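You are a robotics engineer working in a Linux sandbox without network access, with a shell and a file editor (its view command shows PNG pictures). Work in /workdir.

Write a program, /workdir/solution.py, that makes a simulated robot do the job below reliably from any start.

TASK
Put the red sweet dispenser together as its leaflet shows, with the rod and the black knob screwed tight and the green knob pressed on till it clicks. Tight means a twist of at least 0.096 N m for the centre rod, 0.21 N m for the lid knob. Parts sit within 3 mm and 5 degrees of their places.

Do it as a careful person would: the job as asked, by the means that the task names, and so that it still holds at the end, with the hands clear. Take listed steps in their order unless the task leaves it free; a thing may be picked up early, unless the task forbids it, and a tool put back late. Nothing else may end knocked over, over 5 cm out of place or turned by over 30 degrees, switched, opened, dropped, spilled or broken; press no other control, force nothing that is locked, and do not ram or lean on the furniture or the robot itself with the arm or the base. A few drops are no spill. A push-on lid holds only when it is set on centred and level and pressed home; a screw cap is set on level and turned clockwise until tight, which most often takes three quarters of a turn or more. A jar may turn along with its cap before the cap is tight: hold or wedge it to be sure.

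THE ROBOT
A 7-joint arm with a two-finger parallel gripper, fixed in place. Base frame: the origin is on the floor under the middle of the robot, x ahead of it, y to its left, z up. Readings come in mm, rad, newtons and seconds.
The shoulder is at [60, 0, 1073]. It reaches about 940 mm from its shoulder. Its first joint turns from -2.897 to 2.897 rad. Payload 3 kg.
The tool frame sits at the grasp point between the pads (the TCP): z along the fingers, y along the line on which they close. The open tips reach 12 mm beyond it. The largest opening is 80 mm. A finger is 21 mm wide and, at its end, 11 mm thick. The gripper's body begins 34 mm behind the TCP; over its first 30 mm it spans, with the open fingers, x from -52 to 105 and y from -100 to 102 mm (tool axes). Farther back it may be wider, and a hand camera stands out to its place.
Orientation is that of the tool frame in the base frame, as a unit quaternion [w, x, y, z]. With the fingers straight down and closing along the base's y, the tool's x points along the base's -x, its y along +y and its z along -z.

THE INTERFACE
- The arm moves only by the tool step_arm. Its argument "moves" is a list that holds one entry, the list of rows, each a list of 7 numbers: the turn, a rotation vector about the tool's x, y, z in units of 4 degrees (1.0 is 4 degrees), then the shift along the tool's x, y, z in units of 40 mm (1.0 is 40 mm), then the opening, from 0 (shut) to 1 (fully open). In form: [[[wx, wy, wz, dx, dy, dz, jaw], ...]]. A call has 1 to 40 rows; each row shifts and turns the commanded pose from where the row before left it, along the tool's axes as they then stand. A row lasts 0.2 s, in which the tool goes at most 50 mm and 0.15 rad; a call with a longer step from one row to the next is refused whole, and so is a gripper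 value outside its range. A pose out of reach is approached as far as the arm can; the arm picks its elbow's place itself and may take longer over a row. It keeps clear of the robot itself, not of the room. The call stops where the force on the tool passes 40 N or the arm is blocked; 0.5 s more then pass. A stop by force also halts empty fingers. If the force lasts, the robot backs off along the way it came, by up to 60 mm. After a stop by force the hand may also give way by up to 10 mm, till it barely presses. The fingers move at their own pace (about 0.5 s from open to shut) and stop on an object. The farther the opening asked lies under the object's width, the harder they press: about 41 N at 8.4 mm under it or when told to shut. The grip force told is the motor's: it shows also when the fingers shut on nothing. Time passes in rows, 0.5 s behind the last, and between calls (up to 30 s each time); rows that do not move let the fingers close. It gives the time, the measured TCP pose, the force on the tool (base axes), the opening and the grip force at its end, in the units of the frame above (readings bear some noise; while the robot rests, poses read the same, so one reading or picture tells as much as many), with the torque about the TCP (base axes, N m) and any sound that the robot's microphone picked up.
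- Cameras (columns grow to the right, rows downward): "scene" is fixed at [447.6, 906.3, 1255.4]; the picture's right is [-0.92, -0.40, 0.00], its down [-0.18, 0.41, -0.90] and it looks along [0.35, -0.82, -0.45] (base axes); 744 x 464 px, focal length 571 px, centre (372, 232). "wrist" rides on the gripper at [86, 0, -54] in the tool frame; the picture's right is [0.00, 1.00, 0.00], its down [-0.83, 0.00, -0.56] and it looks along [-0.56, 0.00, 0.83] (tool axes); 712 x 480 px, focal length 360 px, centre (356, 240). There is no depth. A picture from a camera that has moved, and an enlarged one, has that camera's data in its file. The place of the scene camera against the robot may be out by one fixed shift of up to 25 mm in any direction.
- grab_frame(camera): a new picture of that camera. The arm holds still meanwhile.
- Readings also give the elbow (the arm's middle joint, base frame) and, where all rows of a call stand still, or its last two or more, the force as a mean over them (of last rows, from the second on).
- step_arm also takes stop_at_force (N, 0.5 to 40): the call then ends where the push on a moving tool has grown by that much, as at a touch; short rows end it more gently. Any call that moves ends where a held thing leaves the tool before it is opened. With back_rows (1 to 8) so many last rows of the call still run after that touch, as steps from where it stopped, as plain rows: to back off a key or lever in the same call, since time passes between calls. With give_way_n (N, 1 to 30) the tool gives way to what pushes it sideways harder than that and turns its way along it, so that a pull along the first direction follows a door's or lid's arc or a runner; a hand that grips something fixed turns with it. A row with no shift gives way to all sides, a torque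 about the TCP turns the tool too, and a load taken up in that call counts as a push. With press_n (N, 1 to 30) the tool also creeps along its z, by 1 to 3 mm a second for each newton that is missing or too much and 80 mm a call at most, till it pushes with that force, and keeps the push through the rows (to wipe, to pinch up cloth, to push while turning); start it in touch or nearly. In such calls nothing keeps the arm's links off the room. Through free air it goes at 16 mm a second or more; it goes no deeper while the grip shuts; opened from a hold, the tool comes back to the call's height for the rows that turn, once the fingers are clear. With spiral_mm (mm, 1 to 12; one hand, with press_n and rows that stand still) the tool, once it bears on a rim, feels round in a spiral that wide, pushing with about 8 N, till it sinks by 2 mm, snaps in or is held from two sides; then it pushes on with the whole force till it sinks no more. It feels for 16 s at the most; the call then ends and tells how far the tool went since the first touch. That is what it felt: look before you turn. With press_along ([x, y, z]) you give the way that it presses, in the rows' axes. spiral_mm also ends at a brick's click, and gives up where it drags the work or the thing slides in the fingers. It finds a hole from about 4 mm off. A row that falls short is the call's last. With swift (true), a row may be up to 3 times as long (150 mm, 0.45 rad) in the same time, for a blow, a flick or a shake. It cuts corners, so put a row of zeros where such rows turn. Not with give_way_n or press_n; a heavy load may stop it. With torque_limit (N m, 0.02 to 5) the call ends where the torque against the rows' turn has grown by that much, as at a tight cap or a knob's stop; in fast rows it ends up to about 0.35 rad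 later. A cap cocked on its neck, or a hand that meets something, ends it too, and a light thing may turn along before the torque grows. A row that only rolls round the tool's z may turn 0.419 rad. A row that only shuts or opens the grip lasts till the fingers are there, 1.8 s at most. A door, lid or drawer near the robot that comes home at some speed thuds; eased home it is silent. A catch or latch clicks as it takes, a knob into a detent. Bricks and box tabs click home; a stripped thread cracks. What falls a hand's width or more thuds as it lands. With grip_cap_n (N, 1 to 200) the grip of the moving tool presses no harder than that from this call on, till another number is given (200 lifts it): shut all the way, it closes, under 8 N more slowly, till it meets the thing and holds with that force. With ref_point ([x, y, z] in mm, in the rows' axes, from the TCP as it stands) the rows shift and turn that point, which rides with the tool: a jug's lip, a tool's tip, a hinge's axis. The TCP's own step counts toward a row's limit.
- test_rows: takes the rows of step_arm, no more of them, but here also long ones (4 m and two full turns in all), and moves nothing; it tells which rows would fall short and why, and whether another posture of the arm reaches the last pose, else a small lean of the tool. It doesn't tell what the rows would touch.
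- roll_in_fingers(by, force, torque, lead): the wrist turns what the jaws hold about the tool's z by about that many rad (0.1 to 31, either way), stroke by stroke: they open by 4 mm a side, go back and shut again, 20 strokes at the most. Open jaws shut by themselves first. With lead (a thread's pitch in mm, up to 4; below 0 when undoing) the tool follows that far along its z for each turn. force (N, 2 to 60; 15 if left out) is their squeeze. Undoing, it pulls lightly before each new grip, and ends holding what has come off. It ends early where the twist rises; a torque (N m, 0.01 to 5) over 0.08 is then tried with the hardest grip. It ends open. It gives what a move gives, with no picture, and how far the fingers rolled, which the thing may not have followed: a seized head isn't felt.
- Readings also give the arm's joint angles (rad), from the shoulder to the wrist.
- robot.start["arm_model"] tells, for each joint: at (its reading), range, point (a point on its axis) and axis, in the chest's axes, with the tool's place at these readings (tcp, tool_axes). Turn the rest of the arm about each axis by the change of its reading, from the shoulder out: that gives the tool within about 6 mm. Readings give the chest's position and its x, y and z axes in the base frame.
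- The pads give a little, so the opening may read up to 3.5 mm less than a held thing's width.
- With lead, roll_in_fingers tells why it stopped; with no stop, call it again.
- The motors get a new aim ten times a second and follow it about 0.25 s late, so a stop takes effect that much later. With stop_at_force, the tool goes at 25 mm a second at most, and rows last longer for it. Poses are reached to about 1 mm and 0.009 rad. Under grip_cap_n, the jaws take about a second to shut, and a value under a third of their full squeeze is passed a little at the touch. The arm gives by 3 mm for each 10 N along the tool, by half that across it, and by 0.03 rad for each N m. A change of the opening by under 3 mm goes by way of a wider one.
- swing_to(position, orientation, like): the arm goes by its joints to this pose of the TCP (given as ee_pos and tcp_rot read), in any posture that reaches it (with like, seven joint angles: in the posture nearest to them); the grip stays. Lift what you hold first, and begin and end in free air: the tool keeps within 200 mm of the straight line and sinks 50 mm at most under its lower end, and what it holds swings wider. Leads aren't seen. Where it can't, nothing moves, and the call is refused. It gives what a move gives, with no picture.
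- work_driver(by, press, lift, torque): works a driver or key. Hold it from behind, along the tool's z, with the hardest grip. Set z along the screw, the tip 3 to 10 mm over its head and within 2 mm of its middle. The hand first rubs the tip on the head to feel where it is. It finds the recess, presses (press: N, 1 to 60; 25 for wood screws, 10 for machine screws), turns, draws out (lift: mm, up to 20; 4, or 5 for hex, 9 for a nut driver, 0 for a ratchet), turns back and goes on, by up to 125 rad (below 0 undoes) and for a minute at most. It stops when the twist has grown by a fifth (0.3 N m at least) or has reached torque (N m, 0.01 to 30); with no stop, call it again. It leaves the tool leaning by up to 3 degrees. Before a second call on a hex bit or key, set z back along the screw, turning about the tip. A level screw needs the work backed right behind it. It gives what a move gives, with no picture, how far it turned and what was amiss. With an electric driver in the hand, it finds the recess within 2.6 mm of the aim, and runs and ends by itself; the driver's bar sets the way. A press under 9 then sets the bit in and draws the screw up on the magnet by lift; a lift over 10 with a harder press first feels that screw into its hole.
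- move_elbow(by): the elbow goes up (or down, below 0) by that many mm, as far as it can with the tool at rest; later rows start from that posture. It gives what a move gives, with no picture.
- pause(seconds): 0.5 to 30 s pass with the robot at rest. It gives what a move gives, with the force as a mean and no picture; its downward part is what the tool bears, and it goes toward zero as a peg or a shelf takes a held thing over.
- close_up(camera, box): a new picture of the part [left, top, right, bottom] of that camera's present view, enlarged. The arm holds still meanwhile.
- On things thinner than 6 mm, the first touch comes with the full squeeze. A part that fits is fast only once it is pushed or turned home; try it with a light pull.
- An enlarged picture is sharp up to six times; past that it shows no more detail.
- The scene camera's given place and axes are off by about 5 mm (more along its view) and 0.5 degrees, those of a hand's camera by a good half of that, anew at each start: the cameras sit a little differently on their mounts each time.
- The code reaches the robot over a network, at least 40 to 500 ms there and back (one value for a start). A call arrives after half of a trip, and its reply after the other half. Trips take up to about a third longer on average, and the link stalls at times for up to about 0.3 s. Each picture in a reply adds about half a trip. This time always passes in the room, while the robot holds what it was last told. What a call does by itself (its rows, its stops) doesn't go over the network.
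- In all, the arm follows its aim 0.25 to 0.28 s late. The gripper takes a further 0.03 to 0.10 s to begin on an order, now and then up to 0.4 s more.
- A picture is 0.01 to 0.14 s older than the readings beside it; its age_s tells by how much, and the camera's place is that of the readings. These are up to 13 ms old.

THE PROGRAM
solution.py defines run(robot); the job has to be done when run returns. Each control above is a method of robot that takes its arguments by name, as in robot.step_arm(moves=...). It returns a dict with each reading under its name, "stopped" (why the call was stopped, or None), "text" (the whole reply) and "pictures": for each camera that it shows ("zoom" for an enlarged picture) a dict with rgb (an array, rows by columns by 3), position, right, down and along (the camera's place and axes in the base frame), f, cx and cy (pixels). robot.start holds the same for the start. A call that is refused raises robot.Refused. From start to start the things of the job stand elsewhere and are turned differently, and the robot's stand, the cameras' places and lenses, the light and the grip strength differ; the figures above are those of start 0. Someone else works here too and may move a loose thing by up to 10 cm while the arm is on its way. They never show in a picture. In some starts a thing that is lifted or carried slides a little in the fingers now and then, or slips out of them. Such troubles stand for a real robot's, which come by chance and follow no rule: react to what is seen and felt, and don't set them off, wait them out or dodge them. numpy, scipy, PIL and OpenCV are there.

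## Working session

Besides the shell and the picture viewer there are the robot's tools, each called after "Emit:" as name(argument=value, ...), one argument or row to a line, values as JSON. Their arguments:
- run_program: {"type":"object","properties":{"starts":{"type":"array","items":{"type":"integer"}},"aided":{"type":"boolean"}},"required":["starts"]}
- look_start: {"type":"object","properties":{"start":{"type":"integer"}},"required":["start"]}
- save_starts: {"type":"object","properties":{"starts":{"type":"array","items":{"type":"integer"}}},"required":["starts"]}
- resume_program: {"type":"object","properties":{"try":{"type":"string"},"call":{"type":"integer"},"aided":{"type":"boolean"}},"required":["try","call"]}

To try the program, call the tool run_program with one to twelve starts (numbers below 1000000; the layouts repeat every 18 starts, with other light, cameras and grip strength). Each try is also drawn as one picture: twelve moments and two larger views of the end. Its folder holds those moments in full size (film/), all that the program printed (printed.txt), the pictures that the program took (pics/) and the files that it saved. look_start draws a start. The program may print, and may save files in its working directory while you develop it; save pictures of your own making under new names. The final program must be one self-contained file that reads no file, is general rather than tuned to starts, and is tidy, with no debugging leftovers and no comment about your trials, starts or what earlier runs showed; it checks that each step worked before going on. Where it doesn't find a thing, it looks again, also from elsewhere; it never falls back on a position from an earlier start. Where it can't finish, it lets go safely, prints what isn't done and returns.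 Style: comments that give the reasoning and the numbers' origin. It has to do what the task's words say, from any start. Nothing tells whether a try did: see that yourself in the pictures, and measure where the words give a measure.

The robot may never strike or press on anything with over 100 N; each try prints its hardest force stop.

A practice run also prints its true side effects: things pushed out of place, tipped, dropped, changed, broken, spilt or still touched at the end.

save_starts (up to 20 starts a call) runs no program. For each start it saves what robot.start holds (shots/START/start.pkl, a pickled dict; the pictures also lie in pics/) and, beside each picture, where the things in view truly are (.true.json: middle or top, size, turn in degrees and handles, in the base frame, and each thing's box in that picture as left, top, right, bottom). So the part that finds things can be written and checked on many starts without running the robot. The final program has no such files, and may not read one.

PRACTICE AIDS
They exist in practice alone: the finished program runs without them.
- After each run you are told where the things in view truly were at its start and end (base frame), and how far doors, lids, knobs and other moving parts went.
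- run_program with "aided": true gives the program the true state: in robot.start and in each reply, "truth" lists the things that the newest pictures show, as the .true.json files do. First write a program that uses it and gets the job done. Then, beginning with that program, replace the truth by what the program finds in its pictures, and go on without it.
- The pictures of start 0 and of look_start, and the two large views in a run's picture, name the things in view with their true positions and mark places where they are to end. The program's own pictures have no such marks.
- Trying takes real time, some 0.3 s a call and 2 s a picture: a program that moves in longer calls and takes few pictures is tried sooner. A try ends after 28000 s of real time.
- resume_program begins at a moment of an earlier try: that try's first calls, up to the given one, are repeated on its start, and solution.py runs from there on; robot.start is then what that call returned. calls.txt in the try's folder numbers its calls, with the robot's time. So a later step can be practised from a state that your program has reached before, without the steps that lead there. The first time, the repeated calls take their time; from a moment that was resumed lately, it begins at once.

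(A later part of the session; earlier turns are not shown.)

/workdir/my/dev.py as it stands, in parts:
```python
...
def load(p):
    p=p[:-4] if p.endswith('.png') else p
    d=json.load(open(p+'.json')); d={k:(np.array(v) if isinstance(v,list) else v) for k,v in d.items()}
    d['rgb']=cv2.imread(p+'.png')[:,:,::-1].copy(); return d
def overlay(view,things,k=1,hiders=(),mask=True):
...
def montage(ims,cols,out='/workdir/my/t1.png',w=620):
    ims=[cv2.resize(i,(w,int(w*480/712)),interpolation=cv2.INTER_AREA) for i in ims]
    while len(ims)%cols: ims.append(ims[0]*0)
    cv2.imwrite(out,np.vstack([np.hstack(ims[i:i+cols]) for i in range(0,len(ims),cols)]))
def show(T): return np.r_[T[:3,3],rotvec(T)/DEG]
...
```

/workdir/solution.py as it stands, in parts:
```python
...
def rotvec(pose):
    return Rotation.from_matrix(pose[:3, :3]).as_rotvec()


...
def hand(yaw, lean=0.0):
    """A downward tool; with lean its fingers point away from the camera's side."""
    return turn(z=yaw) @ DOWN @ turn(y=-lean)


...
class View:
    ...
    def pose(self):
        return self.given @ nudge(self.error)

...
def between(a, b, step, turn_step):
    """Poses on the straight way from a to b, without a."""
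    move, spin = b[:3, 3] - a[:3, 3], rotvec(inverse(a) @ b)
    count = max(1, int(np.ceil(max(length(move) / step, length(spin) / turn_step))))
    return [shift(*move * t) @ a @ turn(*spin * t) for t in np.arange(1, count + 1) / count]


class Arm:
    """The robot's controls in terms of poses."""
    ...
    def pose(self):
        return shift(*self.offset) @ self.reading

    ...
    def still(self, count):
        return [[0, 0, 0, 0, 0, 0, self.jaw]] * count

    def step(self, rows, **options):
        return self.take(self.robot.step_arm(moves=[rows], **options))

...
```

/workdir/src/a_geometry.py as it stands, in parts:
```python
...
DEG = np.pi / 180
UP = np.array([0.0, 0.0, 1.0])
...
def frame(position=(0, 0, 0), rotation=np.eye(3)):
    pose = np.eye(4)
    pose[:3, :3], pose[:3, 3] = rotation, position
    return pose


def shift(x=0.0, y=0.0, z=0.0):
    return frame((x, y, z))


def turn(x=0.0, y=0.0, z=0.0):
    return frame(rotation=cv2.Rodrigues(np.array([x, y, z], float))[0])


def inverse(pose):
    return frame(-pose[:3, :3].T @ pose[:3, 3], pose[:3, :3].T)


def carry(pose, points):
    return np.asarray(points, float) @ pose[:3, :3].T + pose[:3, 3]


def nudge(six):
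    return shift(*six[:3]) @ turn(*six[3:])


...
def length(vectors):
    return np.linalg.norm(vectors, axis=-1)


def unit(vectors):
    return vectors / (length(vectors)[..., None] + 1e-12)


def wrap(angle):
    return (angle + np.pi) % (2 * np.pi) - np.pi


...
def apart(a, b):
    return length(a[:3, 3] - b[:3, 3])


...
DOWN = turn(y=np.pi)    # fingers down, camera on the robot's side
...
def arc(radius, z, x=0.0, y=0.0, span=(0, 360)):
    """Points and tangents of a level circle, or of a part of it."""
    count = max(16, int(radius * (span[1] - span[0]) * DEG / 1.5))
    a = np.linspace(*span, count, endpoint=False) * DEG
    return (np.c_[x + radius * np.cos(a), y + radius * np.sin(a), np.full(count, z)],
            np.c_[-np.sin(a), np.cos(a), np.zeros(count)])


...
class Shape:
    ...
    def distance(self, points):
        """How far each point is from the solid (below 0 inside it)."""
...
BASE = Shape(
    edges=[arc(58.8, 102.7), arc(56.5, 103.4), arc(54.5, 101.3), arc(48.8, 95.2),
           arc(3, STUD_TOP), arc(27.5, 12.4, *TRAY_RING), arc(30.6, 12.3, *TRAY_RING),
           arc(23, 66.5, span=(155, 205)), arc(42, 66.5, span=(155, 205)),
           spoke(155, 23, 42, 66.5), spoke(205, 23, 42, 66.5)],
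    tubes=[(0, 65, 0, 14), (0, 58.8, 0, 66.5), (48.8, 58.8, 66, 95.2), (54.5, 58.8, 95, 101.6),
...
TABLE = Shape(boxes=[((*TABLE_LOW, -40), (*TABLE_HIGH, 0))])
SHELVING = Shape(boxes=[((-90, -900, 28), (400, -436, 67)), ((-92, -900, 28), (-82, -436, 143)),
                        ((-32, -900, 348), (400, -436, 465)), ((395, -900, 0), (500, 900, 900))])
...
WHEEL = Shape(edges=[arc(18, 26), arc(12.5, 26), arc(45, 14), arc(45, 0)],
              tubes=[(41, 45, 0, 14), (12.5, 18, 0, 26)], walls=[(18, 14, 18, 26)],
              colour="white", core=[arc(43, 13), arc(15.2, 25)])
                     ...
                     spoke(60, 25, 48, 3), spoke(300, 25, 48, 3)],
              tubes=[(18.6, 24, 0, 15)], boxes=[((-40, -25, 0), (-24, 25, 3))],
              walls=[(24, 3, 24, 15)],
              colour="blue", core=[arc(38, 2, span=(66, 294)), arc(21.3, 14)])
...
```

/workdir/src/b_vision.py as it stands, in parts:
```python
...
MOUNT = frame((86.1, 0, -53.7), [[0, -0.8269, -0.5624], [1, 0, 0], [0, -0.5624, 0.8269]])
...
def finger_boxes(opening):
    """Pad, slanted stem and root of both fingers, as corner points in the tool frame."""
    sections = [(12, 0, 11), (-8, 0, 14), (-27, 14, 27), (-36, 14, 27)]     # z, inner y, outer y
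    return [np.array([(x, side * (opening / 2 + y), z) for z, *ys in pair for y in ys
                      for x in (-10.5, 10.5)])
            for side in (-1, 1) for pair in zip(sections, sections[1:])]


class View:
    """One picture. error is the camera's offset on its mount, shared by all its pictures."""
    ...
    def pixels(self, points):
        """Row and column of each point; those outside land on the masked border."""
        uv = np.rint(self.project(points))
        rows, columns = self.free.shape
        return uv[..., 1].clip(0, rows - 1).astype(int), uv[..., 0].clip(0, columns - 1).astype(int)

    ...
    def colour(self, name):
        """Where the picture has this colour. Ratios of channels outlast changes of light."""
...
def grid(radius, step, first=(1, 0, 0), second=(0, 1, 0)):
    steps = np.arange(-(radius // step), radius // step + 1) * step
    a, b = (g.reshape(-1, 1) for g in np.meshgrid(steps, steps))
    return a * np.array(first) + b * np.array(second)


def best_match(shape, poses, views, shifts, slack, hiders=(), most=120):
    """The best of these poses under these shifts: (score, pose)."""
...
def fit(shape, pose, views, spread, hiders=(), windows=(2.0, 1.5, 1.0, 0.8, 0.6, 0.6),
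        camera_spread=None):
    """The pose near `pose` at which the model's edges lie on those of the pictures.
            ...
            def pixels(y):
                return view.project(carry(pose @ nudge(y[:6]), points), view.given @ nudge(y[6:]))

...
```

View /workdir/runs/008_start1/film.png

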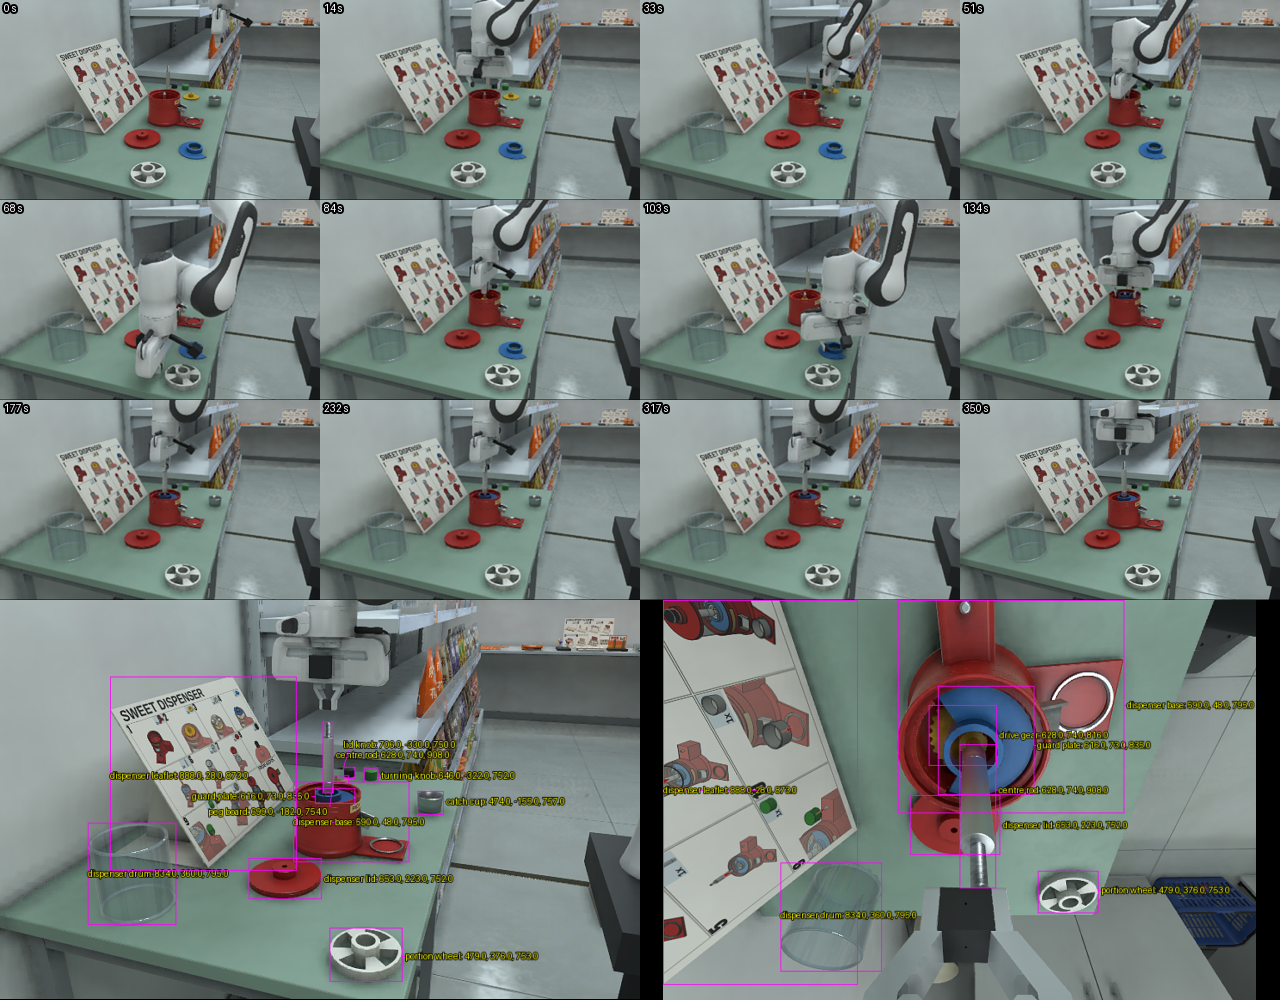

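```bash
cd /workdir; ls runs/008_start1/pics | grep png | tr '\n' ' '; ls runs/008_start1/film | tr '\n' ' '; tail -22 runs/008_start1/calls.txt | cut -c1-200; cat > my/t3.py <<'E'
exec(open('/workdir/my/dev.py').read())
err=np.load('my/err1.npy'); site=shift(633.36,54.69,740.39)
ims=[]
for f in sorted(glob.glob('runs/008_start1/pics/*_wrist.png'))[6:]:
    v=View(load(f),err,30)
    s,T=best_match(BASE,[site@turn(z=k*DEG) for k in (-4,-2,0,2,4)],[v],grid(24,.75),.5,most=300)
    T=fit(BASE,T,[v],np.array([2,2,0,0,0,2]))
    print(f[-13:],round(s,2),show(inverse(site)@T))
    if s>.3: ims.append(overlay(v,[(BASE,T)],mask=False))
montage(ims[-12:],4,w=480)
E
python3 my/t3.py
```

```text
000_scene.png 000_wrist.png 002_wrist.png 005_wrist.png 007_wrist.png 010_wrist.png 012_wrist.png 016_wrist.png 025_wrist.png 028_wrist.png 037_wrist.png 041_wrist.png 050_wrist.png 054_wrist.png 062_wrist.png 066_wrist.png 075_wrist.png 079_wrist.png 087_wrist.png 091_wrist.png 099_wrist.png 102_wrist.png 107_wrist.png 114_wrist.png 122_wrist.png 00_0s.png 01_14s.png 02_33s.png 03_51s.png 04_68s.png 05_84s.png 06_103s.png 07_134s.png 08_177s.png 09_232s.png 10_317s.png 11_350s.png 75 146.1 s step_arm
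76 147.9 s step_arm
77 149.1 s step_arm
78 150.3 s step_arm
79 151.8 s step_arm
80 151.9 s grab_frame
81 153.4 s step_arm
82 156.4 s step_arm
83 156.5 s grab_frame
84 158.4 s step_arm
85 159.7 s step_arm
86 176.9 s step_arm
87 177.0 s grab_frame
88 204.7 s roll_in_fingers
89 232.2 s roll_in_fingers
90 260.3 s roll_in_fingers
91 260.4 s grab_frame
92 288.6 s roll_in_fingers
93 316.9 s roll_in_fingers
94 347.5 s roll_in_fingers
95 349.4 s step_arm
96 349.4 s grab_frame
016_wrist.png 0.0 [ 0.  0.  0.  0.  0. -4.]
025_wrist.png 0.0 [ 0.  0.  0.  0.  0. -4.]
028_wrist.png 0.52 [-0.13  0.02  0.    0.    0.    1.29]
037_wrist.png 0.51 [-1.16  0.07  0.    0.    0.    1.15]
041_wrist.png 0.0 [ 0.  0.  0.  0.  0. -4.]
050_wrist.png 0.0 [ 0.  0.  0.  0.  0. -4.]
054_wrist.png 0.42 [-0.8  -0.22  0.    0.    0.    0.11]
062_wrist.png 0.56 [-2.05 -0.12  0.    0.    0.   -0.16]
066_wrist.png 0.18 [14.96 19.07  0.    0.    0.   -2.17]
075_wrist.png 0.05 [-22.5   21.75   0.     0.     0.    -4.  ]
079_wrist.png 0.36 [-0.68 -0.62  0.    0.    0.    0.19]
087_wrist.png 0.53 [-0.96 -2.74  0.    0.    0.   -0.59]
091_wrist.png 0.0 [ 0.  0.  0.  0.  0. -4.]
099_wrist.png 0.0 [ 0.  0.  0.  0.  0. -4.]
102_wrist.png 0.47 [-1.74 -0.8   0.    0.    0.   -0.14]
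107_wrist.png 0.45 [-1.77 -0.38  0.    0.    0.    0.29]
114_wrist.png 0.46 [-1.77 -0.76  0.    0.    0.    0.37]
122_wrist.png 0.52 [-4.68 18.03  0.    0.    0.    4.37]
```

View /workdir/my/t1.png

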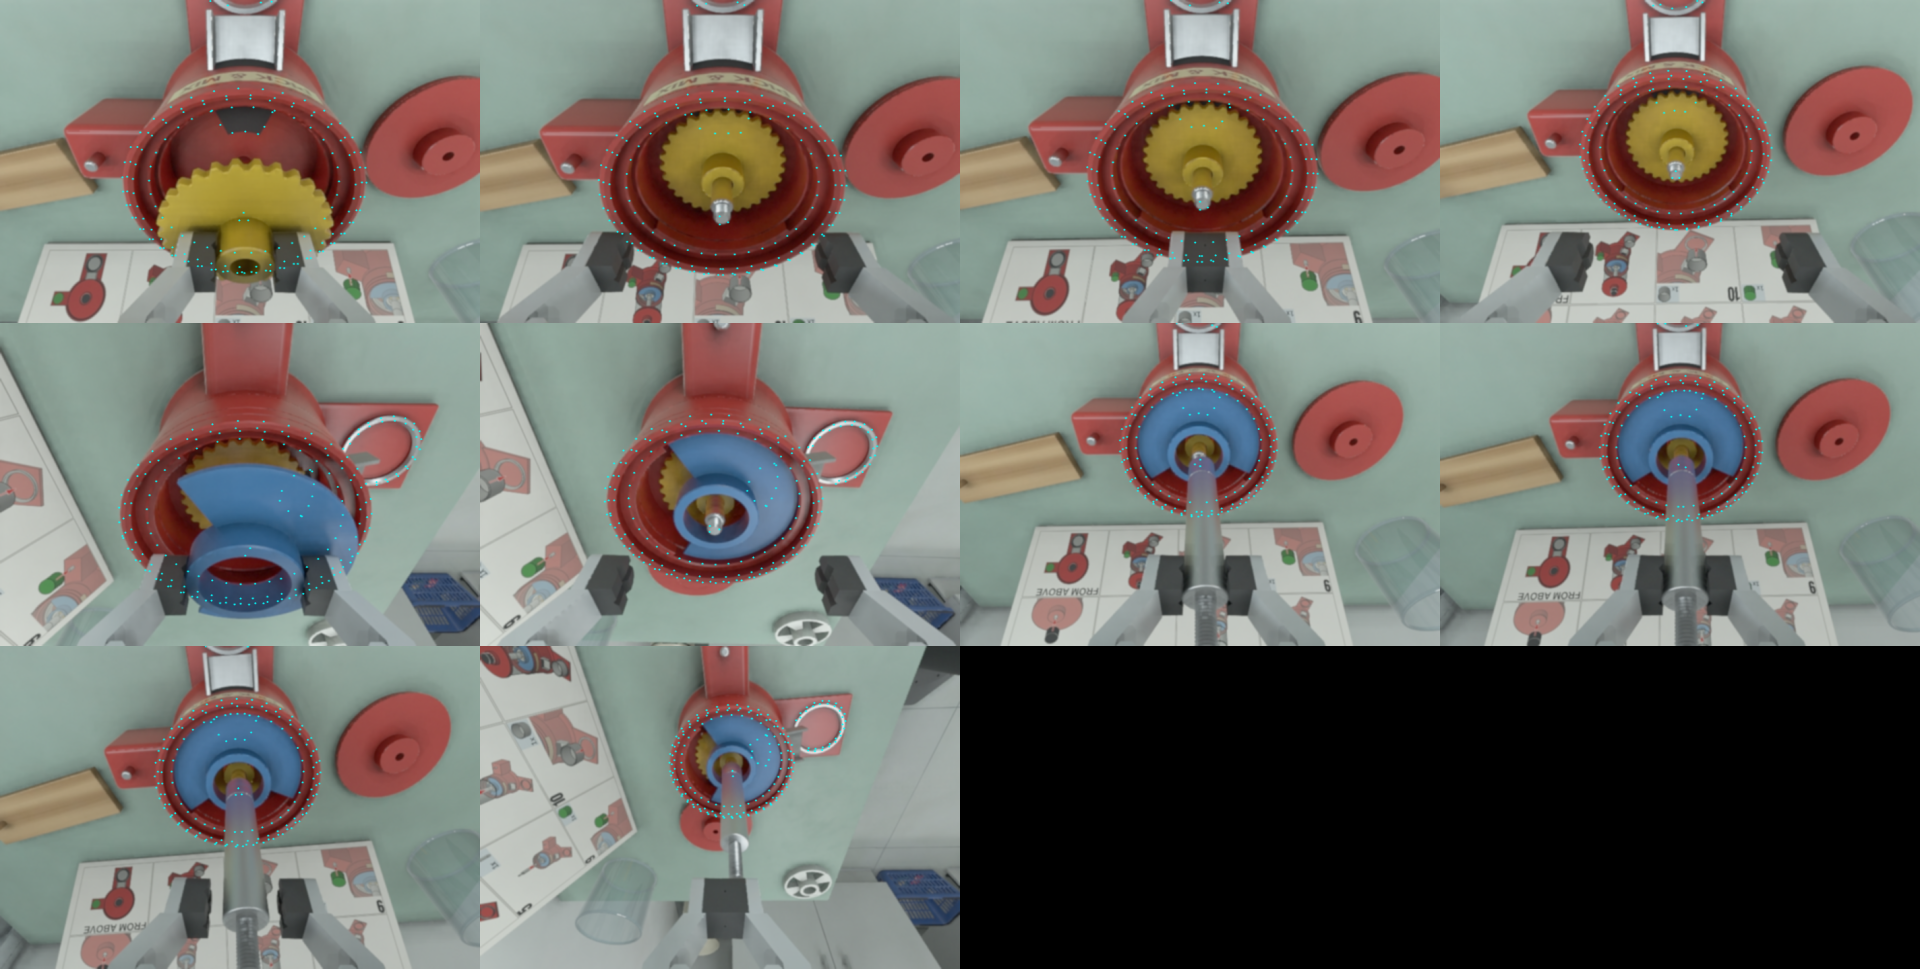

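```bash
cd /workdir; cat > my/x2.py <<'E'
np.set_printoptions(precision=2,suppress=True,linewidth=170)
def show(T): return np.r_[T[:3,3],rotvec(T)/DEG]
def run(robot):
    a=Arm(robot); C=a.pose
    def go(T,step=40,settle=1,tag='',**k):
        nonlocal C
        rows=[];last=C
        for p in between(C,T,step,.13):
            ch=inverse(last)@p; rows.append([*rotvec(ch)/(4*DEG),*ch[:3,3]/40,1.0]); last=p
        a.step(np.array(rows).tolist()+a.still(settle),**k); C=T
        print(tag,a.pose[:3,3]-C[:3,3],rotvec(a.pose@inverse(C))/DEG,a.reply['force'],a.reply['time'])
    go(shift(633,55,1000)@hand(0),tag='far')
    for i in range(3): go(C,tag='still',settle=3)
    for d in (.2,.5,1,2,5,20):
        for i in range(5): go(shift(0,0,-d)@C,tag='dz%.1f'%d,settle=0)
        go(C,tag='still',settle=3)
    go(shift(633,55,1000)@hand(0),tag='back')
    for i in range(8): go(shift(.5*(1 if i<4 else -1),0,0)@C,tag='dx',settle=0)
    for i in range(8): go(shift(0,.5*(1 if i<4 else -1),0)@C,tag='dy',settle=0)
    for i in range(6): go(shift(0,0,-2)@C,tag='guarded2',settle=0,stop_at_force=4)
    for i in range(4): go(shift(0,0,-2)@C,tag='slow2',settle=0,step=.2)
    go(shift(633,55,1000)@hand(0),tag='back')
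    for i in range(4): go(shift(0,0,-10)@C,tag='dz10',settle=0)
    go(shift(633,55,1000)@hand(0),tag='back')
    for i in range(4): go(shift(0,0,-10)@C,tag='dz10',settle=0)
E
cat src/a_*.py src/b_*.py src/c_*.py my/x2.py > solution.py
```

```text
(no output)
```

Emit:
run_program(
  starts=[1],
  aided=true,
)

```text
start 1: the program ran to its end; ended at 78 s after 77 calls; force stops 0; side effects: none; picture: runs/009_start1/film.png
truly, at the start (base frame, mm): drive gear middle [592.0, -215.0, 750.0], turned 85.0 degrees; portion wheel middle [565.0, 394.0, 753.0], turned -167.0 degrees; guard plate middle [489.0, 240.0, 747.0], turned 118.0 degrees; dispenser drum middle [834.0, 360.0, 795.0], turned -113.0 degrees; dispenser lid middle [653.0, 223.0, 752.0], turned -124.0 degrees; catch cup middle [474.0, -155.0, 757.0], turned 50.0 degrees; centre rod middle [712.0, -238.0, 816.0], turned -77.0 degrees; lid knob middle [706.0, -330.0, 750.0], turned 166.0 degrees; turning knob middle [646.0, -322.0, 752.0], turned -113.0 degrees; dispenser base middle [594.0, 31.0, 795.0], turned -90.0 degrees; peg board middle [699.0, -182.0, 754.0], turned -77.0 degrees
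truly, at the end (base frame, mm): drive gear middle [592.0, -215.0, 750.0], turned 85.0 degrees; portion wheel middle [565.0, 394.0, 753.0], turned -167.0 degrees; guard plate middle [489.0, 240.0, 747.0], turned 118.0 degrees; dispenser drum middle [834.0, 360.0, 795.0], turned -113.0 degrees; dispenser lid middle [653.0, 223.0, 752.0], turned -124.0 degrees; catch cup middle [474.0, -155.0, 757.0], turned 50.0 degrees; centre rod middle [712.0, -238.0, 816.0], turned -77.0 degrees; lid knob middle [706.0, -330.0, 750.0], turned 166.0 degrees; turning knob middle [646.0, -322.0, 752.0], turned -113.0 degrees; dispenser base middle [594.0, 31.0, 795.0], turned -90.0 degrees; dispenser leaflet middle [888.0, 28.0, 873.0], turned -89.0 degrees; peg board middle [699.0, -182.0, 754.0], turned -77.0 degrees
] 31.4
dz5.0 [-0.1  0.3 -0.5] [0. 0. 0.] [0.2, 0.3, -0.9] 32.2
still [-0.1  0.3 -0.7] [0. 0. 0.] [-0.5, -0.5, -0.2] 33.6
dz20.0 [-0.2  0.1  0.1] [ 0.   -0.11  0.  ] [0.7, -0.9, 0.0] 34.5
dz20.0 [-0.3 -0.8 -1.3] [0. 0. 0.] [0.3, -0.8, -0.2] 35.3
dz20.0 [-0.1 -0.9 -1.5] [0. 0. 0.] [0.8, 0.3, -1.0] 36.1
dz20.0 [ 0.1  0.  -0.3] [0. 0. 0.] [-0.1, -0.5, -0.6] 36.9
dz20.0 [-0.2 -0.5 -1.3] [0.   0.11 0.  ] [0.3, 0.1, -1.0] 37.7
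still [-0.1 -0.8 -0.9] [0. 0. 0.] [0.6, 0.7, -0.2] 39.1
back [-0.5 -0.1 -0.2] [0. 0. 0.] [0.4, 0.1, 0.5] 40.8
dx [ 0.1 -0.2 -0.6] [0. 0. 0.] [0.4, 0.0, -0.4] 41.6
dx [-0.5 -0.2 -0.6] [0. 0. 0.] [-0.4, 0.8, -0.5] 42.4
dx [ 0.3 -0.4  0.7] [0. 0. 0.] [0.2, -0.1, -0.7] 43.3
dx [-0.2 -0.8  0.6] [0. 0. 0.] [0.5, 0.4, -0.1] 44.2
dx [ 0.3 -0.8  0.7] [0. 0. 0.] [-0.6, 0.3, -0.5] 45.0
dx [-0.4  0.   0.5] [0. 0. 0.] [1.1, 0.3, -0.3] 45.8
dx [ 0.5 -0.5  0.4] [0. 0. 0.] [0.6, -0.3, 0.3] 46.6
dx [-0.4  0.3  0.3] [0. 0. 0.] [0.8, -0.6, 0.1] 47.4
dy [-0.3 -0.2  0.2] [0. 0. 0.] [0.5, 0.6, -0.1] 48.2
dy [-0.3 -0.8  0.3] [0. 0. 0.] [-0.5, -0.6, 0.0] 49.0
dy [0.4 0.  0.5] [0. 0. 0.] [-0.2, 0.5, 0.9] 49.9
dy [0.1 0.6 0.3] [0. 0. 0.] [0.5, -0.5, -0.8] 50.7
dy [ 0.4 -0.1  0.1] [0. 0. 0.] [-0.1, 0.2, 0.3] 51.5
dy [0.4 0.5 0. ] [0. 0. 0.] [-0.5, 0.0, -0.6] 52.4
dy [0.4 1.  0.1] [0. 0. 0.] [0.5, -0.9, -0.1] 53.2
dy [0.  0.2 0.2] [0. 0. 0.] [-0.9, 0.7, -0.4] 54.0
guarded2 [ 0.2  0.1 -0.1] [0. 0. 0.] [0.0, 0.6, -0.3] 54.9
guarded2 [ 0.3  0.  -0.1] [0. 0. 0.] [-0.4, 0.0, 0.6] 55.7
guarded2 [0.5 0.  0. ] [0. 0. 0.] [-0.8, 0.4, -0.8] 56.5
guarded2 [ 0.3  0.1 -0.1] [0. 0. 0.] [0.8, -0.1, -0.2] 57.3
guarded2 [ 0.4  0.2 -0.4] [0. 0. 0.] [0.4, -0.2, 0.1] 58.1
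guarded2 [ 0.4  0.3 -0.2] [0. 0. 0.] [0.2, 0.7, -0.3] 58.9
slow2 [ 0.4  0.2 -0.2] [0. 0. 0.] [1.1, 0.3, -0.4] 61.6
slow2 [ 0.4 -0.1 -0.3] [0. 0. 0.] [0.2, 1.0, 0.2] 64.2
slow2 [ 0.3  0.2 -0.2] [0. 0. 0.] [0.0, 0.8, -0.4] 66.8
slow2 [ 0.3  0.2 -0.4] [0. 0. 0.] [-0.6, 0.8, -0.1] 69.4
back [-0.5  0.   0.1] [0. 0. 0.] [0.3, 1.5, 0.7] 70.4
dz10 [-0.4  0.1  0.3] [0. 0. 0.] [-0.9, 0.4, -0.1] 71.2
dz10 [-0.1  0.1  0.3] [0. 0. 0.] [0.0, -0.1, -0.1] 72.1
dz10 [0.  0.  0.4] [0. 0. 0.] [-0.2, -0.4, -0.2] 72.9
dz10 [-0.1  0.3  0.3] [0. 0. 0.] [0.0, 0.1, 0.6] 73.7
back [-0.2 -0.7 -0.4] [0. 0. 0.] [-0.8, 0.2, 0.6] 74.7
dz10 [ 0.1 -0.8 -0.8] [0. 0. 0.] [0.3, 0.6, 0.4] 75.5
dz10 [ 0.2 -1.   0.2] [0. 0. 0.] [0.5, -0.9, 0.8] 76.3
dz10 [ 0.3 -1.   0.1] [0. 0. 0.] [0.0, 0.5, 0.4] 77.2
dz10 [-0.1 -0.1  0.3] [0. 0. 0.] [-0.4, 0.3, -0.8] 78.0
```

```bash
cd /workdir; cat runs/009_start1/printed.txt
```

```text
far [-0.5  0.   0.9] [0.   0.11 0.  ] [0.4, -0.2, 0.3] 2.0
still [-0.5 -0.4  1.4] [0. 0. 0.] [0.2, 0.0, -0.7] 3.4
still [-0.5 -0.4  1.3] [0. 0. 0.] [0.5, -0.4, 0.0] 4.8
still [-0.5 -0.4  1.4] [0. 0. 0.] [0.1, -0.1, -1.1] 6.3
dz0.2 [0.6 0.3 0.4] [0. 0. 0.] [0.0, -0.2, 0.3] 7.1
dz0.2 [0.5 0.2 0.5] [0. 0. 0.] [-0.3, -0.6, 0.3] 7.9
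dz0.2 [0.5 0.2 0.7] [0. 0. 0.] [0.3, -0.4, 0.3] 8.7
dz0.2 [0.5 0.2 0. ] [0. 0. 0.] [-0.1, 1.1, 0.2] 9.5
dz0.2 [0.5 0.2 0.3] [0. 0. 0.] [0.6, 1.1, -1.1] 10.3
still [0.5 0.3 0.3] [0. 0. 0.] [-0.9, -0.7, 0.2] 11.7
dz0.5 [ 0.4  0.  -0.1] [0. 0. 0.] [-1.0, -0.3, 0.0] 12.5
dz0.5 [0.5 0.  0.4] [0. 0. 0.] [0.1, -0.1, 0.3] 13.3
dz0.5 [ 0.  -0.2  0.5] [0. 0. 0.] [0.1, -0.2, 0.1] 14.2
dz0.5 [0.  0.1 0.8] [0. 0. 0.] [-0.8, 0.4, 0.0] 15.0
dz0.5 [0. 0. 0.] [0. 0. 0.] [-0.2, 0.6, 0.2] 15.8
still [0.  0.  0.1] [0. 0. 0.] [-0.5, 0.4, 0.2] 17.2
dz1.0 [-0.2  0.1  0. ] [0. 0. 0.] [-0.5, -0.2, 0.6] 18.0
dz1.0 [-0.1  0.1  0.2] [0. 0. 0.] [-0.8, 0.2, 0.1] 18.8
dz1.0 [-0.2  0.   0. ] [0. 0. 0.] [-0.2, 0.1, -0.9] 19.6
dz1.0 [-0.1  0.1 -0.1] [0. 0. 0.] [1.1, -0.4, 1.6] 20.5
dz1.0 [-0.1  0.  -0.1] [0. 0. 0.] [-0.2, 0.2, -0.3] 21.3
still [-0.1  0.   0. ] [0. 0. 0.] [0.0, 0.4, 0.2] 22.7
dz2.0 [-0.1  0.2  0.6] [0. 0. 0.] [0.6, 0.2, 1.0] 23.5
dz2.0 [-0.1  0.1  0.8] [0. 0. 0.] [0.8, -0.6, -0.4] 24.3
dz2.0 [-0.4 -0.1  0.5] [0. 0. 0.] [-0.3, 0.1, 1.1] 25.1
dz2.0 [0.  0.3 0.1] [0. 0. 0.] [0.1, 0.3, -0.7] 25.9
dz2.0 [-0.1  0.1  0. ] [0. 0. 0.] [0.6, 0.3, -0.6] 26.8
still [-0.1  0.1  0.2] [0. 0. 0.] [-0.3, -0.1, -0.7] 28.2
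dz5.0 [-0.1  0.2  0.2] [0. 0. 0.] [-0.5, -0.9, -0.6] 29.0
dz5.0 [-0.3  0.3  0.8] [0. 0. 0.] [0.2, -0.1, -0.4] 29.8
dz5.0 [-0.1  0.2  0.2] [0. 0. 0.] [-0.3, 0.2, 0.3] 30.6
dz5.0 [ 0.   0.5 -0.6] [0. 0. 0.] [0.3, 0.1, 0.1] 31.4
dz5.0 [-0.1  0.3 -0.5] [0. 0. 0.] [0.2, 0.3, -0.9] 32.2
still [-0.1  0.3 -0.7] [0. 0. 0.] [-0.5, -0.5, -0.2] 33.6
dz20.0 [-0.2  0.1  0.1] [ 0.   -0.11  0.  ] [0.7, -0.9, 0.0] 34.5
dz20.0 [-0.3 -0.8 -1.3] [0. 0. 0.] [0.3, -0.8, -0.2] 35.3
dz20.0 [-0.1 -0.9 -1.5] [0. 0. 0.] [0.8, 0.3, -1.0] 36.1
dz20.0 [ 0.1  0.  -0.3] [0. 0. 0.] [-0.1, -0.5, -0.6] 36.9
dz20.0 [-0.2 -0.5 -1.3] [0.   0.11 0.  ] [0.3, 0.1, -1.0] 37.7
still [-0.1 -0.8 -0.9] [0. 0. 0.] [0.6, 0.7, -0.2] 39.1
back [-0.5 -0.1 -0.2] [0. 0. 0.] [0.4, 0.1, 0.5] 40.8
dx [ 0.1 -0.2 -0.6] [0. 0. 0.] [0.4, 0.0, -0.4] 41.6
dx [-0.5 -0.2 -0.6] [0. 0. 0.] [-0.4, 0.8, -0.5] 42.4
dx [ 0.3 -0.4  0.7] [0. 0. 0.] [0.2, -0.1, -0.7] 43.3
dx [-0.2 -0.8  0.6] [0. 0. 0.] [0.5, 0.4, -0.1] 44.2
dx [ 0.3 -0.8  0.7] [0. 0. 0.] [-0.6, 0.3, -0.5] 45.0
dx [-0.4  0.   0.5] [0. 0. 0.] [1.1, 0.3, -0.3] 45.8
dx [ 0.5 -0.5  0.4] [0. 0. 0.] [0.6, -0.3, 0.3] 46.6
dx [-0.4  0.3  0.3] [0. 0. 0.] [0.8, -0.6, 0.1] 47.4
dy [-0.3 -0.2  0.2] [0. 0. 0.] [0.5, 0.6, -0.1] 48.2
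dy [-0.3 -0.8  0.3] [0. 0. 0.] [-0.5, -0.6, 0.0] 49.0
dy [0.4 0.  0.5] [0. 0. 0.] [-0.2, 0.5, 0.9] 49.9
dy [0.1 0.6 0.3] [0. 0. 0.] [0.5, -0.5, -0.8] 50.7
dy [ 0.4 -0.1  0.1] [0. 0. 0.] [-0.1, 0.2, 0.3] 51.5
dy [0.4 0.5 0. ] [0. 0. 0.] [-0.5, 0.0, -0.6] 52.4
dy [0.4 1.  0.1] [0. 0. 0.] [0.5, -0.9, -0.1] 53.2
dy [0.  0.2 0.2] [0. 0. 0.] [-0.9, 0.7, -0.4] 54.0
guarded2 [ 0.2  0.1 -0.1] [0. 0. 0.] [0.0, 0.6, -0.3] 54.9
guarded2 [ 0.3  0.  -0.1] [0. 0. 0.] [-0.4, 0.0, 0.6] 55.7
guarded2 [0.5 0.  0. ] [0. 0. 0.] [-0.8, 0.4, -0.8] 56.5
guarded2 [ 0.3  0.1 -0.1] [0. 0. 0.] [0.8, -0.1, -0.2] 57.3
guarded2 [ 0.4  0.2 -0.4] [0. 0. 0.] [0.4, -0.2, 0.1] 58.1
guarded2 [ 0.4  0.3 -0.2] [0. 0. 0.] [0.2, 0.7, -0.3] 58.9
slow2 [ 0.4  0.2 -0.2] [0. 0. 0.] [1.1, 0.3, -0.4] 61.6
slow2 [ 0.4 -0.1 -0.3] [0. 0. 0.] [0.2, 1.0, 0.2] 64.2
slow2 [ 0.3  0.2 -0.2] [0. 0. 0.] [0.0, 0.8, -0.4] 66.8
slow2 [ 0.3  0.2 -0.4] [0. 0. 0.] [-0.6, 0.8, -0.1] 69.4
back [-0.5  0.   0.1] [0. 0. 0.] [0.3, 1.5, 0.7] 70.4
dz10 [-0.4  0.1  0.3] [0. 0. 0.] [-0.9, 0.4, -0.1] 71.2
dz10 [-0.1  0.1  0.3] [0. 0. 0.] [0.0, -0.1, -0.1] 72.1
dz10 [0.  0.  0.4] [0. 0. 0.] [-0.2, -0.4, -0.2] 72.9
dz10 [-0.1  0.3  0.3] [0. 0. 0.] [0.0, 0.1, 0.6] 73.7
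back [-0.2 -0.7 -0.4] [0. 0. 0.] [-0.8, 0.2, 0.6] 74.7
dz10 [ 0.1 -0.8 -0.8] [0. 0. 0.] [0.3, 0.6, 0.4] 75.5
dz10 [ 0.2 -1.   0.2] [0. 0. 0.] [0.5, -0.9, 0.8] 76.3
dz10 [ 0.3 -1.   0.1] [0. 0. 0.] [0.0, 0.5, 0.4] 77.2
dz10 [-0.1 -0.1  0.3] [0. 0. 0.] [-0.4, 0.3, -0.8] 78.0
```

```bash
cd /workdir
cat > src/c_arm.py <<'E'
# ---------------------------------------------------------------- moving

def partway(a, b, share):
    return shift(*(b[:3, 3] - a[:3, 3]) * share) @ a @ turn(*rotvec(inverse(a) @ b) * share)


def between(a, b, step, turn_step):
    """Poses on the straight way from a to b, without a."""
    count = max(1, int(np.ceil(max(apart(a, b) / step,
                                   length(rotvec(inverse(a) @ b)) / turn_step))))
    return [partway(a, b, k / count) for k in range(1, count + 1)]


class Arm:
    """The robot's controls in terms of poses.

    Rows go on from the commanded pose, which the robot doesn't tell. The tool
    sticks up to 1 mm to either side of it, so `aim` averages the readings.
    """

    def __init__(self, robot):
        self.robot = robot
        self.error = np.zeros(6)        # of the hand camera on its mount
        self.offset = np.zeros(3)       # of the pose readings against the camera's places
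        self.take(robot.start)
        self.jaw = 0.0 if robot.start["grip_force"] > 5 else min(self.width / 80, 1.0)

    def take(self, reply, goal=None):
        """Notes a reply; goal is the commanded pose where that is known."""
        w, x, y, z = reply["tcp_rot"]
        self.pose = frame(reply["ee_pos"] + self.offset,
                          Rotation.from_quat([x, y, z, w]).as_matrix())
        self.reply, self.width = reply, reply["grip_width"]
        self.force = np.array(reply.get("mean force", reply["force"]))
        if goal is None:
            self.aim, self.samples = self.pose, 0
        else:
            self.samples += 1
            self.aim = partway(goal, self.pose, max(1 / self.samples, 0.25))
        return reply

    def rows(self, poses):
        changes = [inverse(a) @ b for a, b in zip([self.aim] + poses, poses)]
        return [np.r_[rotvec(c) / (4 * DEG), c[:3, 3] / 40, self.jaw].tolist() for c in changes]

    def follow(self, poses, step=40.0, turn_step=0.13, rest=0, **options):
        """Goes through these poses, then rests for some rows; tells whether it got there."""
        poses = [p for a, b in zip([self.aim] + poses, poses) for p in between(a, b, step, turn_step)]
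        poses += poses[-1:] * rest
        while poses:
            now, poses = poses[:40], poses[40:]
            reply = self.robot.step_arm(moves=[self.rows(now)], **options)
            whole = not reply["stopped"] and "out of reach" not in reply["text"]
            self.take(reply, now[-1] if whole and "press_n" not in options else None)
            if not whole:
                return False
        return True

    def grip(self, opening):
        self.jaw = float(np.clip(opening / 80, 0, 1))
        self.follow([self.aim])

    def look(self, point=None, radius=0.0):
        """A picture of the hand camera, enlarged to the ball round point if there is one."""
        if point is None:
            picture = self.robot.grab_frame(camera="wrist")["pictures"]["wrist"]
        else:
            lens = self.robot.start["pictures"]["wrist"]
            size = np.array(lens["rgb"].shape[1::-1])
            *across, depth = carry(inverse(self.pose @ MOUNT @ nudge(self.error)), point)
            scale = lens["f"] / max(depth, 1)
            half = size / 2 * np.clip(2 * radius * scale / size[1], 1 / 6, 1)
            middle = np.clip(np.array(across) * scale + size / 2, half, size - half)
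            box = np.rint(np.r_[middle - half, middle + half]).astype(int).tolist()
            picture = self.robot.close_up(camera="wrist", box=box)["pictures"]["zoom"]
        view = View(picture, self.error, self.width)
        # Everything is measured by the camera, so its idea of the tool's place counts.
        change = view.tool[:3, 3] - self.pose[:3, 3]
        self.offset, self.aim, self.pose = self.offset + change, shift(*change) @ self.aim, view.tool
        return view


E
cat > src/d_plan.py <<'E'
# ---------------------------------------------------------------- planning

SHOULDER = np.array([60.0, 0.0, 1073.0])
# From the arm model of robot.start: shoulder to elbow, elbow to wrist, the
# wrist's offset from the tool's axis, and the TCP's distance from that offset.
UPPER_ARM, FOREARM, WRIST_OFFSET, HAND_LENGTH = 326.6, 392.8, 88.0, 207.0
ROLL_LIMITS = (-3.648, 2.077)       # the last joint; 0 has the camera on the robot's side
ROLL_MIDDLE = sum(ROLL_LIMITS) / 2


def dot(a, b):
    return (a * b).sum(-1, keepdims=True)


def posture(poses):
    """For tool poses: elbow, wrist, last joint's angle, and whether the arm reaches them.

    The elbow is taken to stay up. The wrist's place depends on the forearm's
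    direction, and that on the wrist's place; a few rounds settle both.
    """
    x, z = poses[:, :3, 0], poses[:, :3, 2]
    wrist = flange = poses[:, :3, 3] - HAND_LENGTH * z
    for _ in range(4):
        span = length(wrist - SHOULDER)[:, None]
        out = unit((wrist - SHOULDER) * (1, 1, 0))
        rise = np.arcsin((wrist - SHOULDER)[:, 2:] / span)
        lift, drop = (np.arccos(np.clip((a * a + span * span - b * b) / (2 * a * span), -1, 1))
                      for a, b in ((UPPER_ARM, FOREARM), (FOREARM, UPPER_ARM)))
        elbow = SHOULDER + UPPER_ARM * (out * np.cos(rise + lift) + UP * np.sin(rise + lift))
        pitch = rise - drop - 12.1 * DEG        # the forearm is cranked at the elbow
        side = np.cross(UP, out)
        hinge = np.cross(out * np.cos(pitch) + UP * np.sin(pitch), z)
        bend = dot(hinge, side)
        # With a straight wrist the hinge is undefined, and the elbow gives way instead.
        offset = unit(np.cross(z, hinge * np.tanh(bend / 0.1) + 0.05 * side))
        wrist = flange - WRIST_OFFSET * offset
    roll = np.arctan2(dot(np.cross(x, offset), z), -dot(x, offset))[:, 0]
    roll = ROLL_MIDDLE + wrap(roll - ROLL_MIDDLE)
    # 11 mm short of a straight arm, and 0.15 to 0.25 rad inside the joints' limits.
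    reached = ((span[:, 0] < UPPER_ARM + FOREARM - 11) & (span[:, 0] > 240) & (bend[:, 0] > -0.4)
               & (roll > ROLL_LIMITS[0] + 0.25) & (roll < ROLL_LIMITS[1] - 0.25))
    return elbow, wrist, roll, reached


def skin(low, high, step, gap):
    """Points on the faces of a box, each with the gap that it has to keep."""
    axes = [np.linspace(a, b, int(np.ceil((b - a) / step)) + 1) for a, b in zip(low, high)]
    points = np.stack(np.meshgrid(*axes), -1).reshape(-1, 3)
    points = points[((points == low) | (points == high)).any(1)]
    return np.c_[points, np.full(len(points), gap)]


# The hand in the tool frame, from the data sheet and pictures: its body, the box on
# its back, the camera and its bracket, the plug on its side, and the round last links.
HAND = np.vstack(
    [skin((-23, -102, -46), (23, 102, -34), 13, 2), skin((-32, -102, -100), (32, 102, -46), 22, 5),
     skin((-52, -19, -98), (-32, 19, -50), 13, 5), skin((79, -14, -82), (109, 14, -50), 16, 5),
     skin((-32, -104, -150), (32, 104, -100), 35, 8)]
    + [(x, 0, -100 + 0.4 * (x - 30), 22) for x in (45, 60, 75)]
    + [(0, 0, z, radius) for z, radius in ((-125, 50), (-150, 52), (-180, 60), (-215, 62),
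                                           (-250, 62))])


def hand_points(opening):
    """The hand with its fingers at this opening."""
    fingers = [np.c_[a + t * (b - a), np.zeros(len(a))] for corners in finger_boxes(opening)
               for a, b in [(corners[:4], corners[4:])] for t in (0, 0.33, 0.67, 1)]
    middles = [(f[::2] + f[1::2]) / 2 for f in fingers]
    return np.vstack([HAND] + fingers + middles)


def clearance(poses, points, obstacles):
    """For each tool pose, how near (mm) the points on the tool and the forearm come to anything.

    Out of reach counts as deep inside.
    """
    poses = np.array(poses)
    elbow, wrist, _, reached = posture(poses)
    nearest = np.full(len(poses), -1e3)
    poses, elbow, wrist = poses[reached], elbow[reached, None], wrist[reached, None]
    placed = points[:, :3] @ poses[:, :3, :3].transpose(0, 2, 1) + poses[:, None, :3, 3]
    placed = np.hstack([placed, wrist + np.linspace(0, 1, 8)[:, None] * (elbow - wrist)])
    gaps = np.r_[points[:, 3], np.full(8, 75.0)]
    nearest[reached] = np.min([(shape.distance(carry(inverse(pose), placed)) - gaps).min(1)
                               for shape, pose in obstacles], 0)
    return nearest


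def bearing(point):
    return np.arctan2(point[1] - SHOULDER[1], point[0] - SHOULDER[0])


def polar(pose):
    """Bearing, radius and height about the shoulder, and yaw (unwrapped), pitch and roll."""
    point = pose[:3, 3]
    yaw, pitch, roll = Rotation.from_matrix((pose @ DOWN)[:3, :3]).as_euler("ZYX")
    yaw = wrap(yaw - bearing(point) + ROLL_MIDDLE) - ROLL_MIDDLE
    return np.array([bearing(point), length((point - SHOULDER)[:2]), point[2], yaw, pitch, roll])


def unpolar(values):
    angle, radius, height, yaw, pitch, roll = values
    return (shift(*SHOULDER[:2]) @ turn(z=angle) @ shift(radius, 0, height) @ turn(z=yaw)
            @ turn(y=pitch) @ turn(x=roll) @ DOWN)


def route(start, goal, points, obstacles, room=20.0):
    """Poses from start to goal, or None. The way is as low as `room` mm of air allow.

    Going round the shoulder keeps the way in reach and the last joint inside its range.
    """
    a, b = polar(start), polar(goal)
    ways = [[a, b]]
    for rise, radius in itertools.product((0, 30, 60, 100, 150, 220), (1e3, 680, 560, 440)):
        ups = [np.r_[p[:2], max(a[2], b[2]) + rise, p[3:]] for p in (a, b)]
        ins = [np.r_[p[0], min(p[1], radius), p[2:]] for p in ups]
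        ways += [[a, ups[0], *ins, ups[1], b], [a, *ins, b]][:1 + (radius < max(a[1], b[1]))]
    at_ends = clearance([start, goal], points, obstacles)
    best, best_shortfall = None, np.inf
    for way in ways:
        poses = []
        for p, q in zip(way, way[1:]):
            count = int(np.ceil(length((q - p) * (max(p[1], q[1]), 1, 1, 170, 250, 250)) / 20))
            poses += [unpolar(p + (q - p) * k / count) for k in range(1, count + 1)]
        if not poses:
            return [goal]
        places = np.array(poses)[:, :3, 3]
        # Near the two ends there can't be more room than they have themselves.
        ends = np.min([c - 2 + 0.2 * length(places - end[:3, 3])
                       for c, end in zip(at_ends, (start, goal))], 0)
        found = clearance(poses, points, obstacles)
        shortfall = (np.minimum(ends, room) - found).max()
        if shortfall <= 0:
            return poses
        if shortfall < best_shortfall and (found > np.minimum(ends, 3)).all():
            best, best_shortfall = poses, shortfall
    return best


E
python3 - <<'E'
import re
s=open('/workdir/src/a_geometry.py').read()
s=s.replace("""tubes=[(41, 45, 0, 14), (12.5, 18, 0, 26)], walls""","""tubes=[(12.5, 45, 0, 14), (12.5, 18, 0, 26)], walls""")
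s=s.replace("""              tubes=[(18.6, 24, 0, 15)], boxes=[((-40, -25, 0), (-24, 25, 3))],
              walls=[(24, 3, 24, 15)],""","""              tubes=[(18.6, 48, 0, 3), (18.6, 24, 0, 15)], walls=[(24, 3, 24, 15)],""")
open('/workdir/src/a_geometry.py','w').write(s)
E
cat > my/t4.py <<'E'
exec(open('/workdir/my/dev.py').read())
import pickle,time
for i in range(18):
    s=pickle.load(open(f'shots/{i}/start.pkl','rb'))
    t={}
    for f in glob.glob(f'shots/{i}/pics/*.true.json'):
        for x in json.load(open(f))['things']: t[x['name']]=x
    w,x,y,z=s['tcp_rot']; T=frame(s['ee_pos'],Rotation.from_quat([x,y,z,w]).as_matrix())
    e,W,roll,ok=posture(T[None])
    b=t.get('dispenser base')
    # coarse base
    v=View(s['pictures']['scene'],np.zeros(6))
    column=np.vstack([arc(r,z)[0][::8] for r in (25,50) for z in (15,45,75,95)])
    spots=np.array([600,0,740])+grid(500,10); spots=spots[abs(length((spots-SHOULDER)[:,:2])-620)<280]
    at=v.pixels(column+spots[:,None]); sc=(v.colour('red')[at]*v.free[at]).mean(1)
    p=spots[sc.argmax()]; far=sc[length(spots-p)>120].max()
    ax=carry(shift(*b['centre'])@turn(z=(b['yaw']+90)*DEG),[39.5,23.5,0]) if b else np.zeros(3)
    print(i,s['ee_pos'],e[0]-s['elbow'],roll-s['joint angles'][6],ok,'base',ax[:2],b and b['yaw']+90,int(length((ax-SHOULDER)[:2])),p[:2]-ax[:2],round(sc.max(),2),round(far,2),b and b['foot_top_z'])
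t0=time.time(); print(len(hand_points(80)),len(route(T,shift(600,-300,800)@hand(1,0.2),hand_points(80),[(BASE,shift(633,55,740)),(TABLE,shift(633,55,740)),(SHELVING,shift(633,155,740))])),time.time()-t0)
E
python3 my/t4.py
```

```text
0 [409.1, 382.1, 1009.2] [ 0.54  0.18 -1.12] [-0.] [ True] base [0. 0.] None 60 [770.  40.] 0.99 0.75 None
1 [462.9, -69.4, 1025.2] [-0.8   1.01 -1.23] [-0.01] [ True] base [633.5  54.5] 0.0 576 [ 26.5 -74.5] 0.99 0.83 [740.0, 851.0]
2 [-0.3, 388.6, 1100.6] [109.89   7.21  16.05] [0.29] [ True] base [0. 0.] None 60 [380. 500.] 0.94 0.62 None
3 [410.2, -197.1, 1055.6] [21.66 41.29  2.46] [-0.13] [ True] base [ 521.55 -374.31] -45.0 594 [-11.55 -35.69] 0.98 0.79 [740.0, 851.0]
4 [545.1, -33.0, 1115.2] [2.44 4.51 0.74] [-0.] [ True] base [515.31 238.55] 45.0 514 [44.69  1.45] 0.93 0.78 [740.0, 851.0]
5 [102.4, 495.2, 1080.7] [11.23 -1.39  0.33] [0.03] [ True] base [338.31 557.55] 45.0 623 [ 11.69 -57.55] 0.89 0.46 [740.0, 851.0]
6 [398.6, 180.0, 1027.3] [-1.54 -4.3   0.53] [0.02] [ True] base [338.31 557.55] 45.0 623 [-88.31 -57.55] 0.56 0.46 [740.0, 851.0]
7 [327.9, 449.7, 1073.2] [-1.43 -0.55  1.33] [0.] [ True] base [409.31 557.55] 45.0 657 [110.69 -57.55] 0.48 0.44 [740.0, 851.0]
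8 [130.7, 455.9, 1088.4] [ 5.37 -1.03 -0.14] [0.02] [ True] base [374.31 451.55] 45.0 550 [ 55.69 -11.55] 0.92 0.76 [740.0, 851.0]
9 [418.3, -245.8, 1050.1] [51.3  83.18 18.9 ] [-0.28] [ True] base [0. 0.] None 60 [590. 100.] 0.96 0.76 None
10 [375.4, 307.5, 1078.4] [ 1.7  -2.67  0.05] [0.01] [ True] base [409.31 486.55] 45.0 598 [30.69 -6.55] 0.99 0.71 [740.0, 851.0]
11 [396.8, 270.1, 1012.2] [-0.87 -2.46  0.16] [0.] [ True] base [338.31 486.55] 45.0 560 [ 31.69 -26.55] 0.98 0.72 [740.0, 851.0]
12 [310.3, 465.8, 1092.3] [ 1.51 -0.99  2.81] [0.] [ True] base [338.31 557.55] 45.0 623 [ 51.69 -57.55] 0.66 0.48 [740.0, 851.0]
13 [463.4, 241.4, 1058.4] [-0.57  2.2  -1.75] [0.] [ True] base [409.31 557.55] 45.0 657 [130.69 -57.55] 0.52 0.41 [740.0, 851.0]
14 [361.8, -275.4, 1033.4] [2.26 4.28 0.09] [-0.] [ True] base [0. 0.] None 60 [780.   0.] 0.92 0.83 None
15 [65.4, 527.2, 1095.5] [ 6.39 -3.94  2.02] [0.02] [ True] base [268.31 557.55] 45.0 595 [  1.69 -57.55] 0.79 0.42 [740.0, 851.0]
16 [81.5, 455.9, 1008.6] [20.69 -0.01  0.32] [0.06] [ True] base [303.31 592.55] 45.0 640 [146.69 -92.55] 0.39 0.18 [740.0, 851.0]
17 [405.4, -266.8, 1045.1] [54.92 82.74 11.02] [-0.28] [ True] base [ 557.55 -268.31] -45.0 565 [ 42.45 -31.69] 0.91 0.79 [740.0, 851.0]Traceback (most recent call last):
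  File "/workdir/my/t4.py", line 19, in <module>
    t0=time.time(); print(len(hand_points(80)),len(route(T,shift(600,-300,800)@hand(1,0.2),hand_points(80),[(BASE,shift(633,55,740)),(TABLE,shift(633,55,740)),(SHELVING,shift(633,155,740))])),time.time()-t0)
                                               ~~~^^^^^^^^^^^^^^^^^^^^^^^^^^^^^^^^^^^^^^^^^^^^^^^^^^^^^^^^^^^^^^^^^^^^^^^^^^^^^^^^^^^^^^^^^^^^^^^^^^^^^^^^^^^^^^^^^^^^^^^^^^^^^^^^^^^^^^^^^^^^^
TypeError: object of type 'NoneType' has no len()
```

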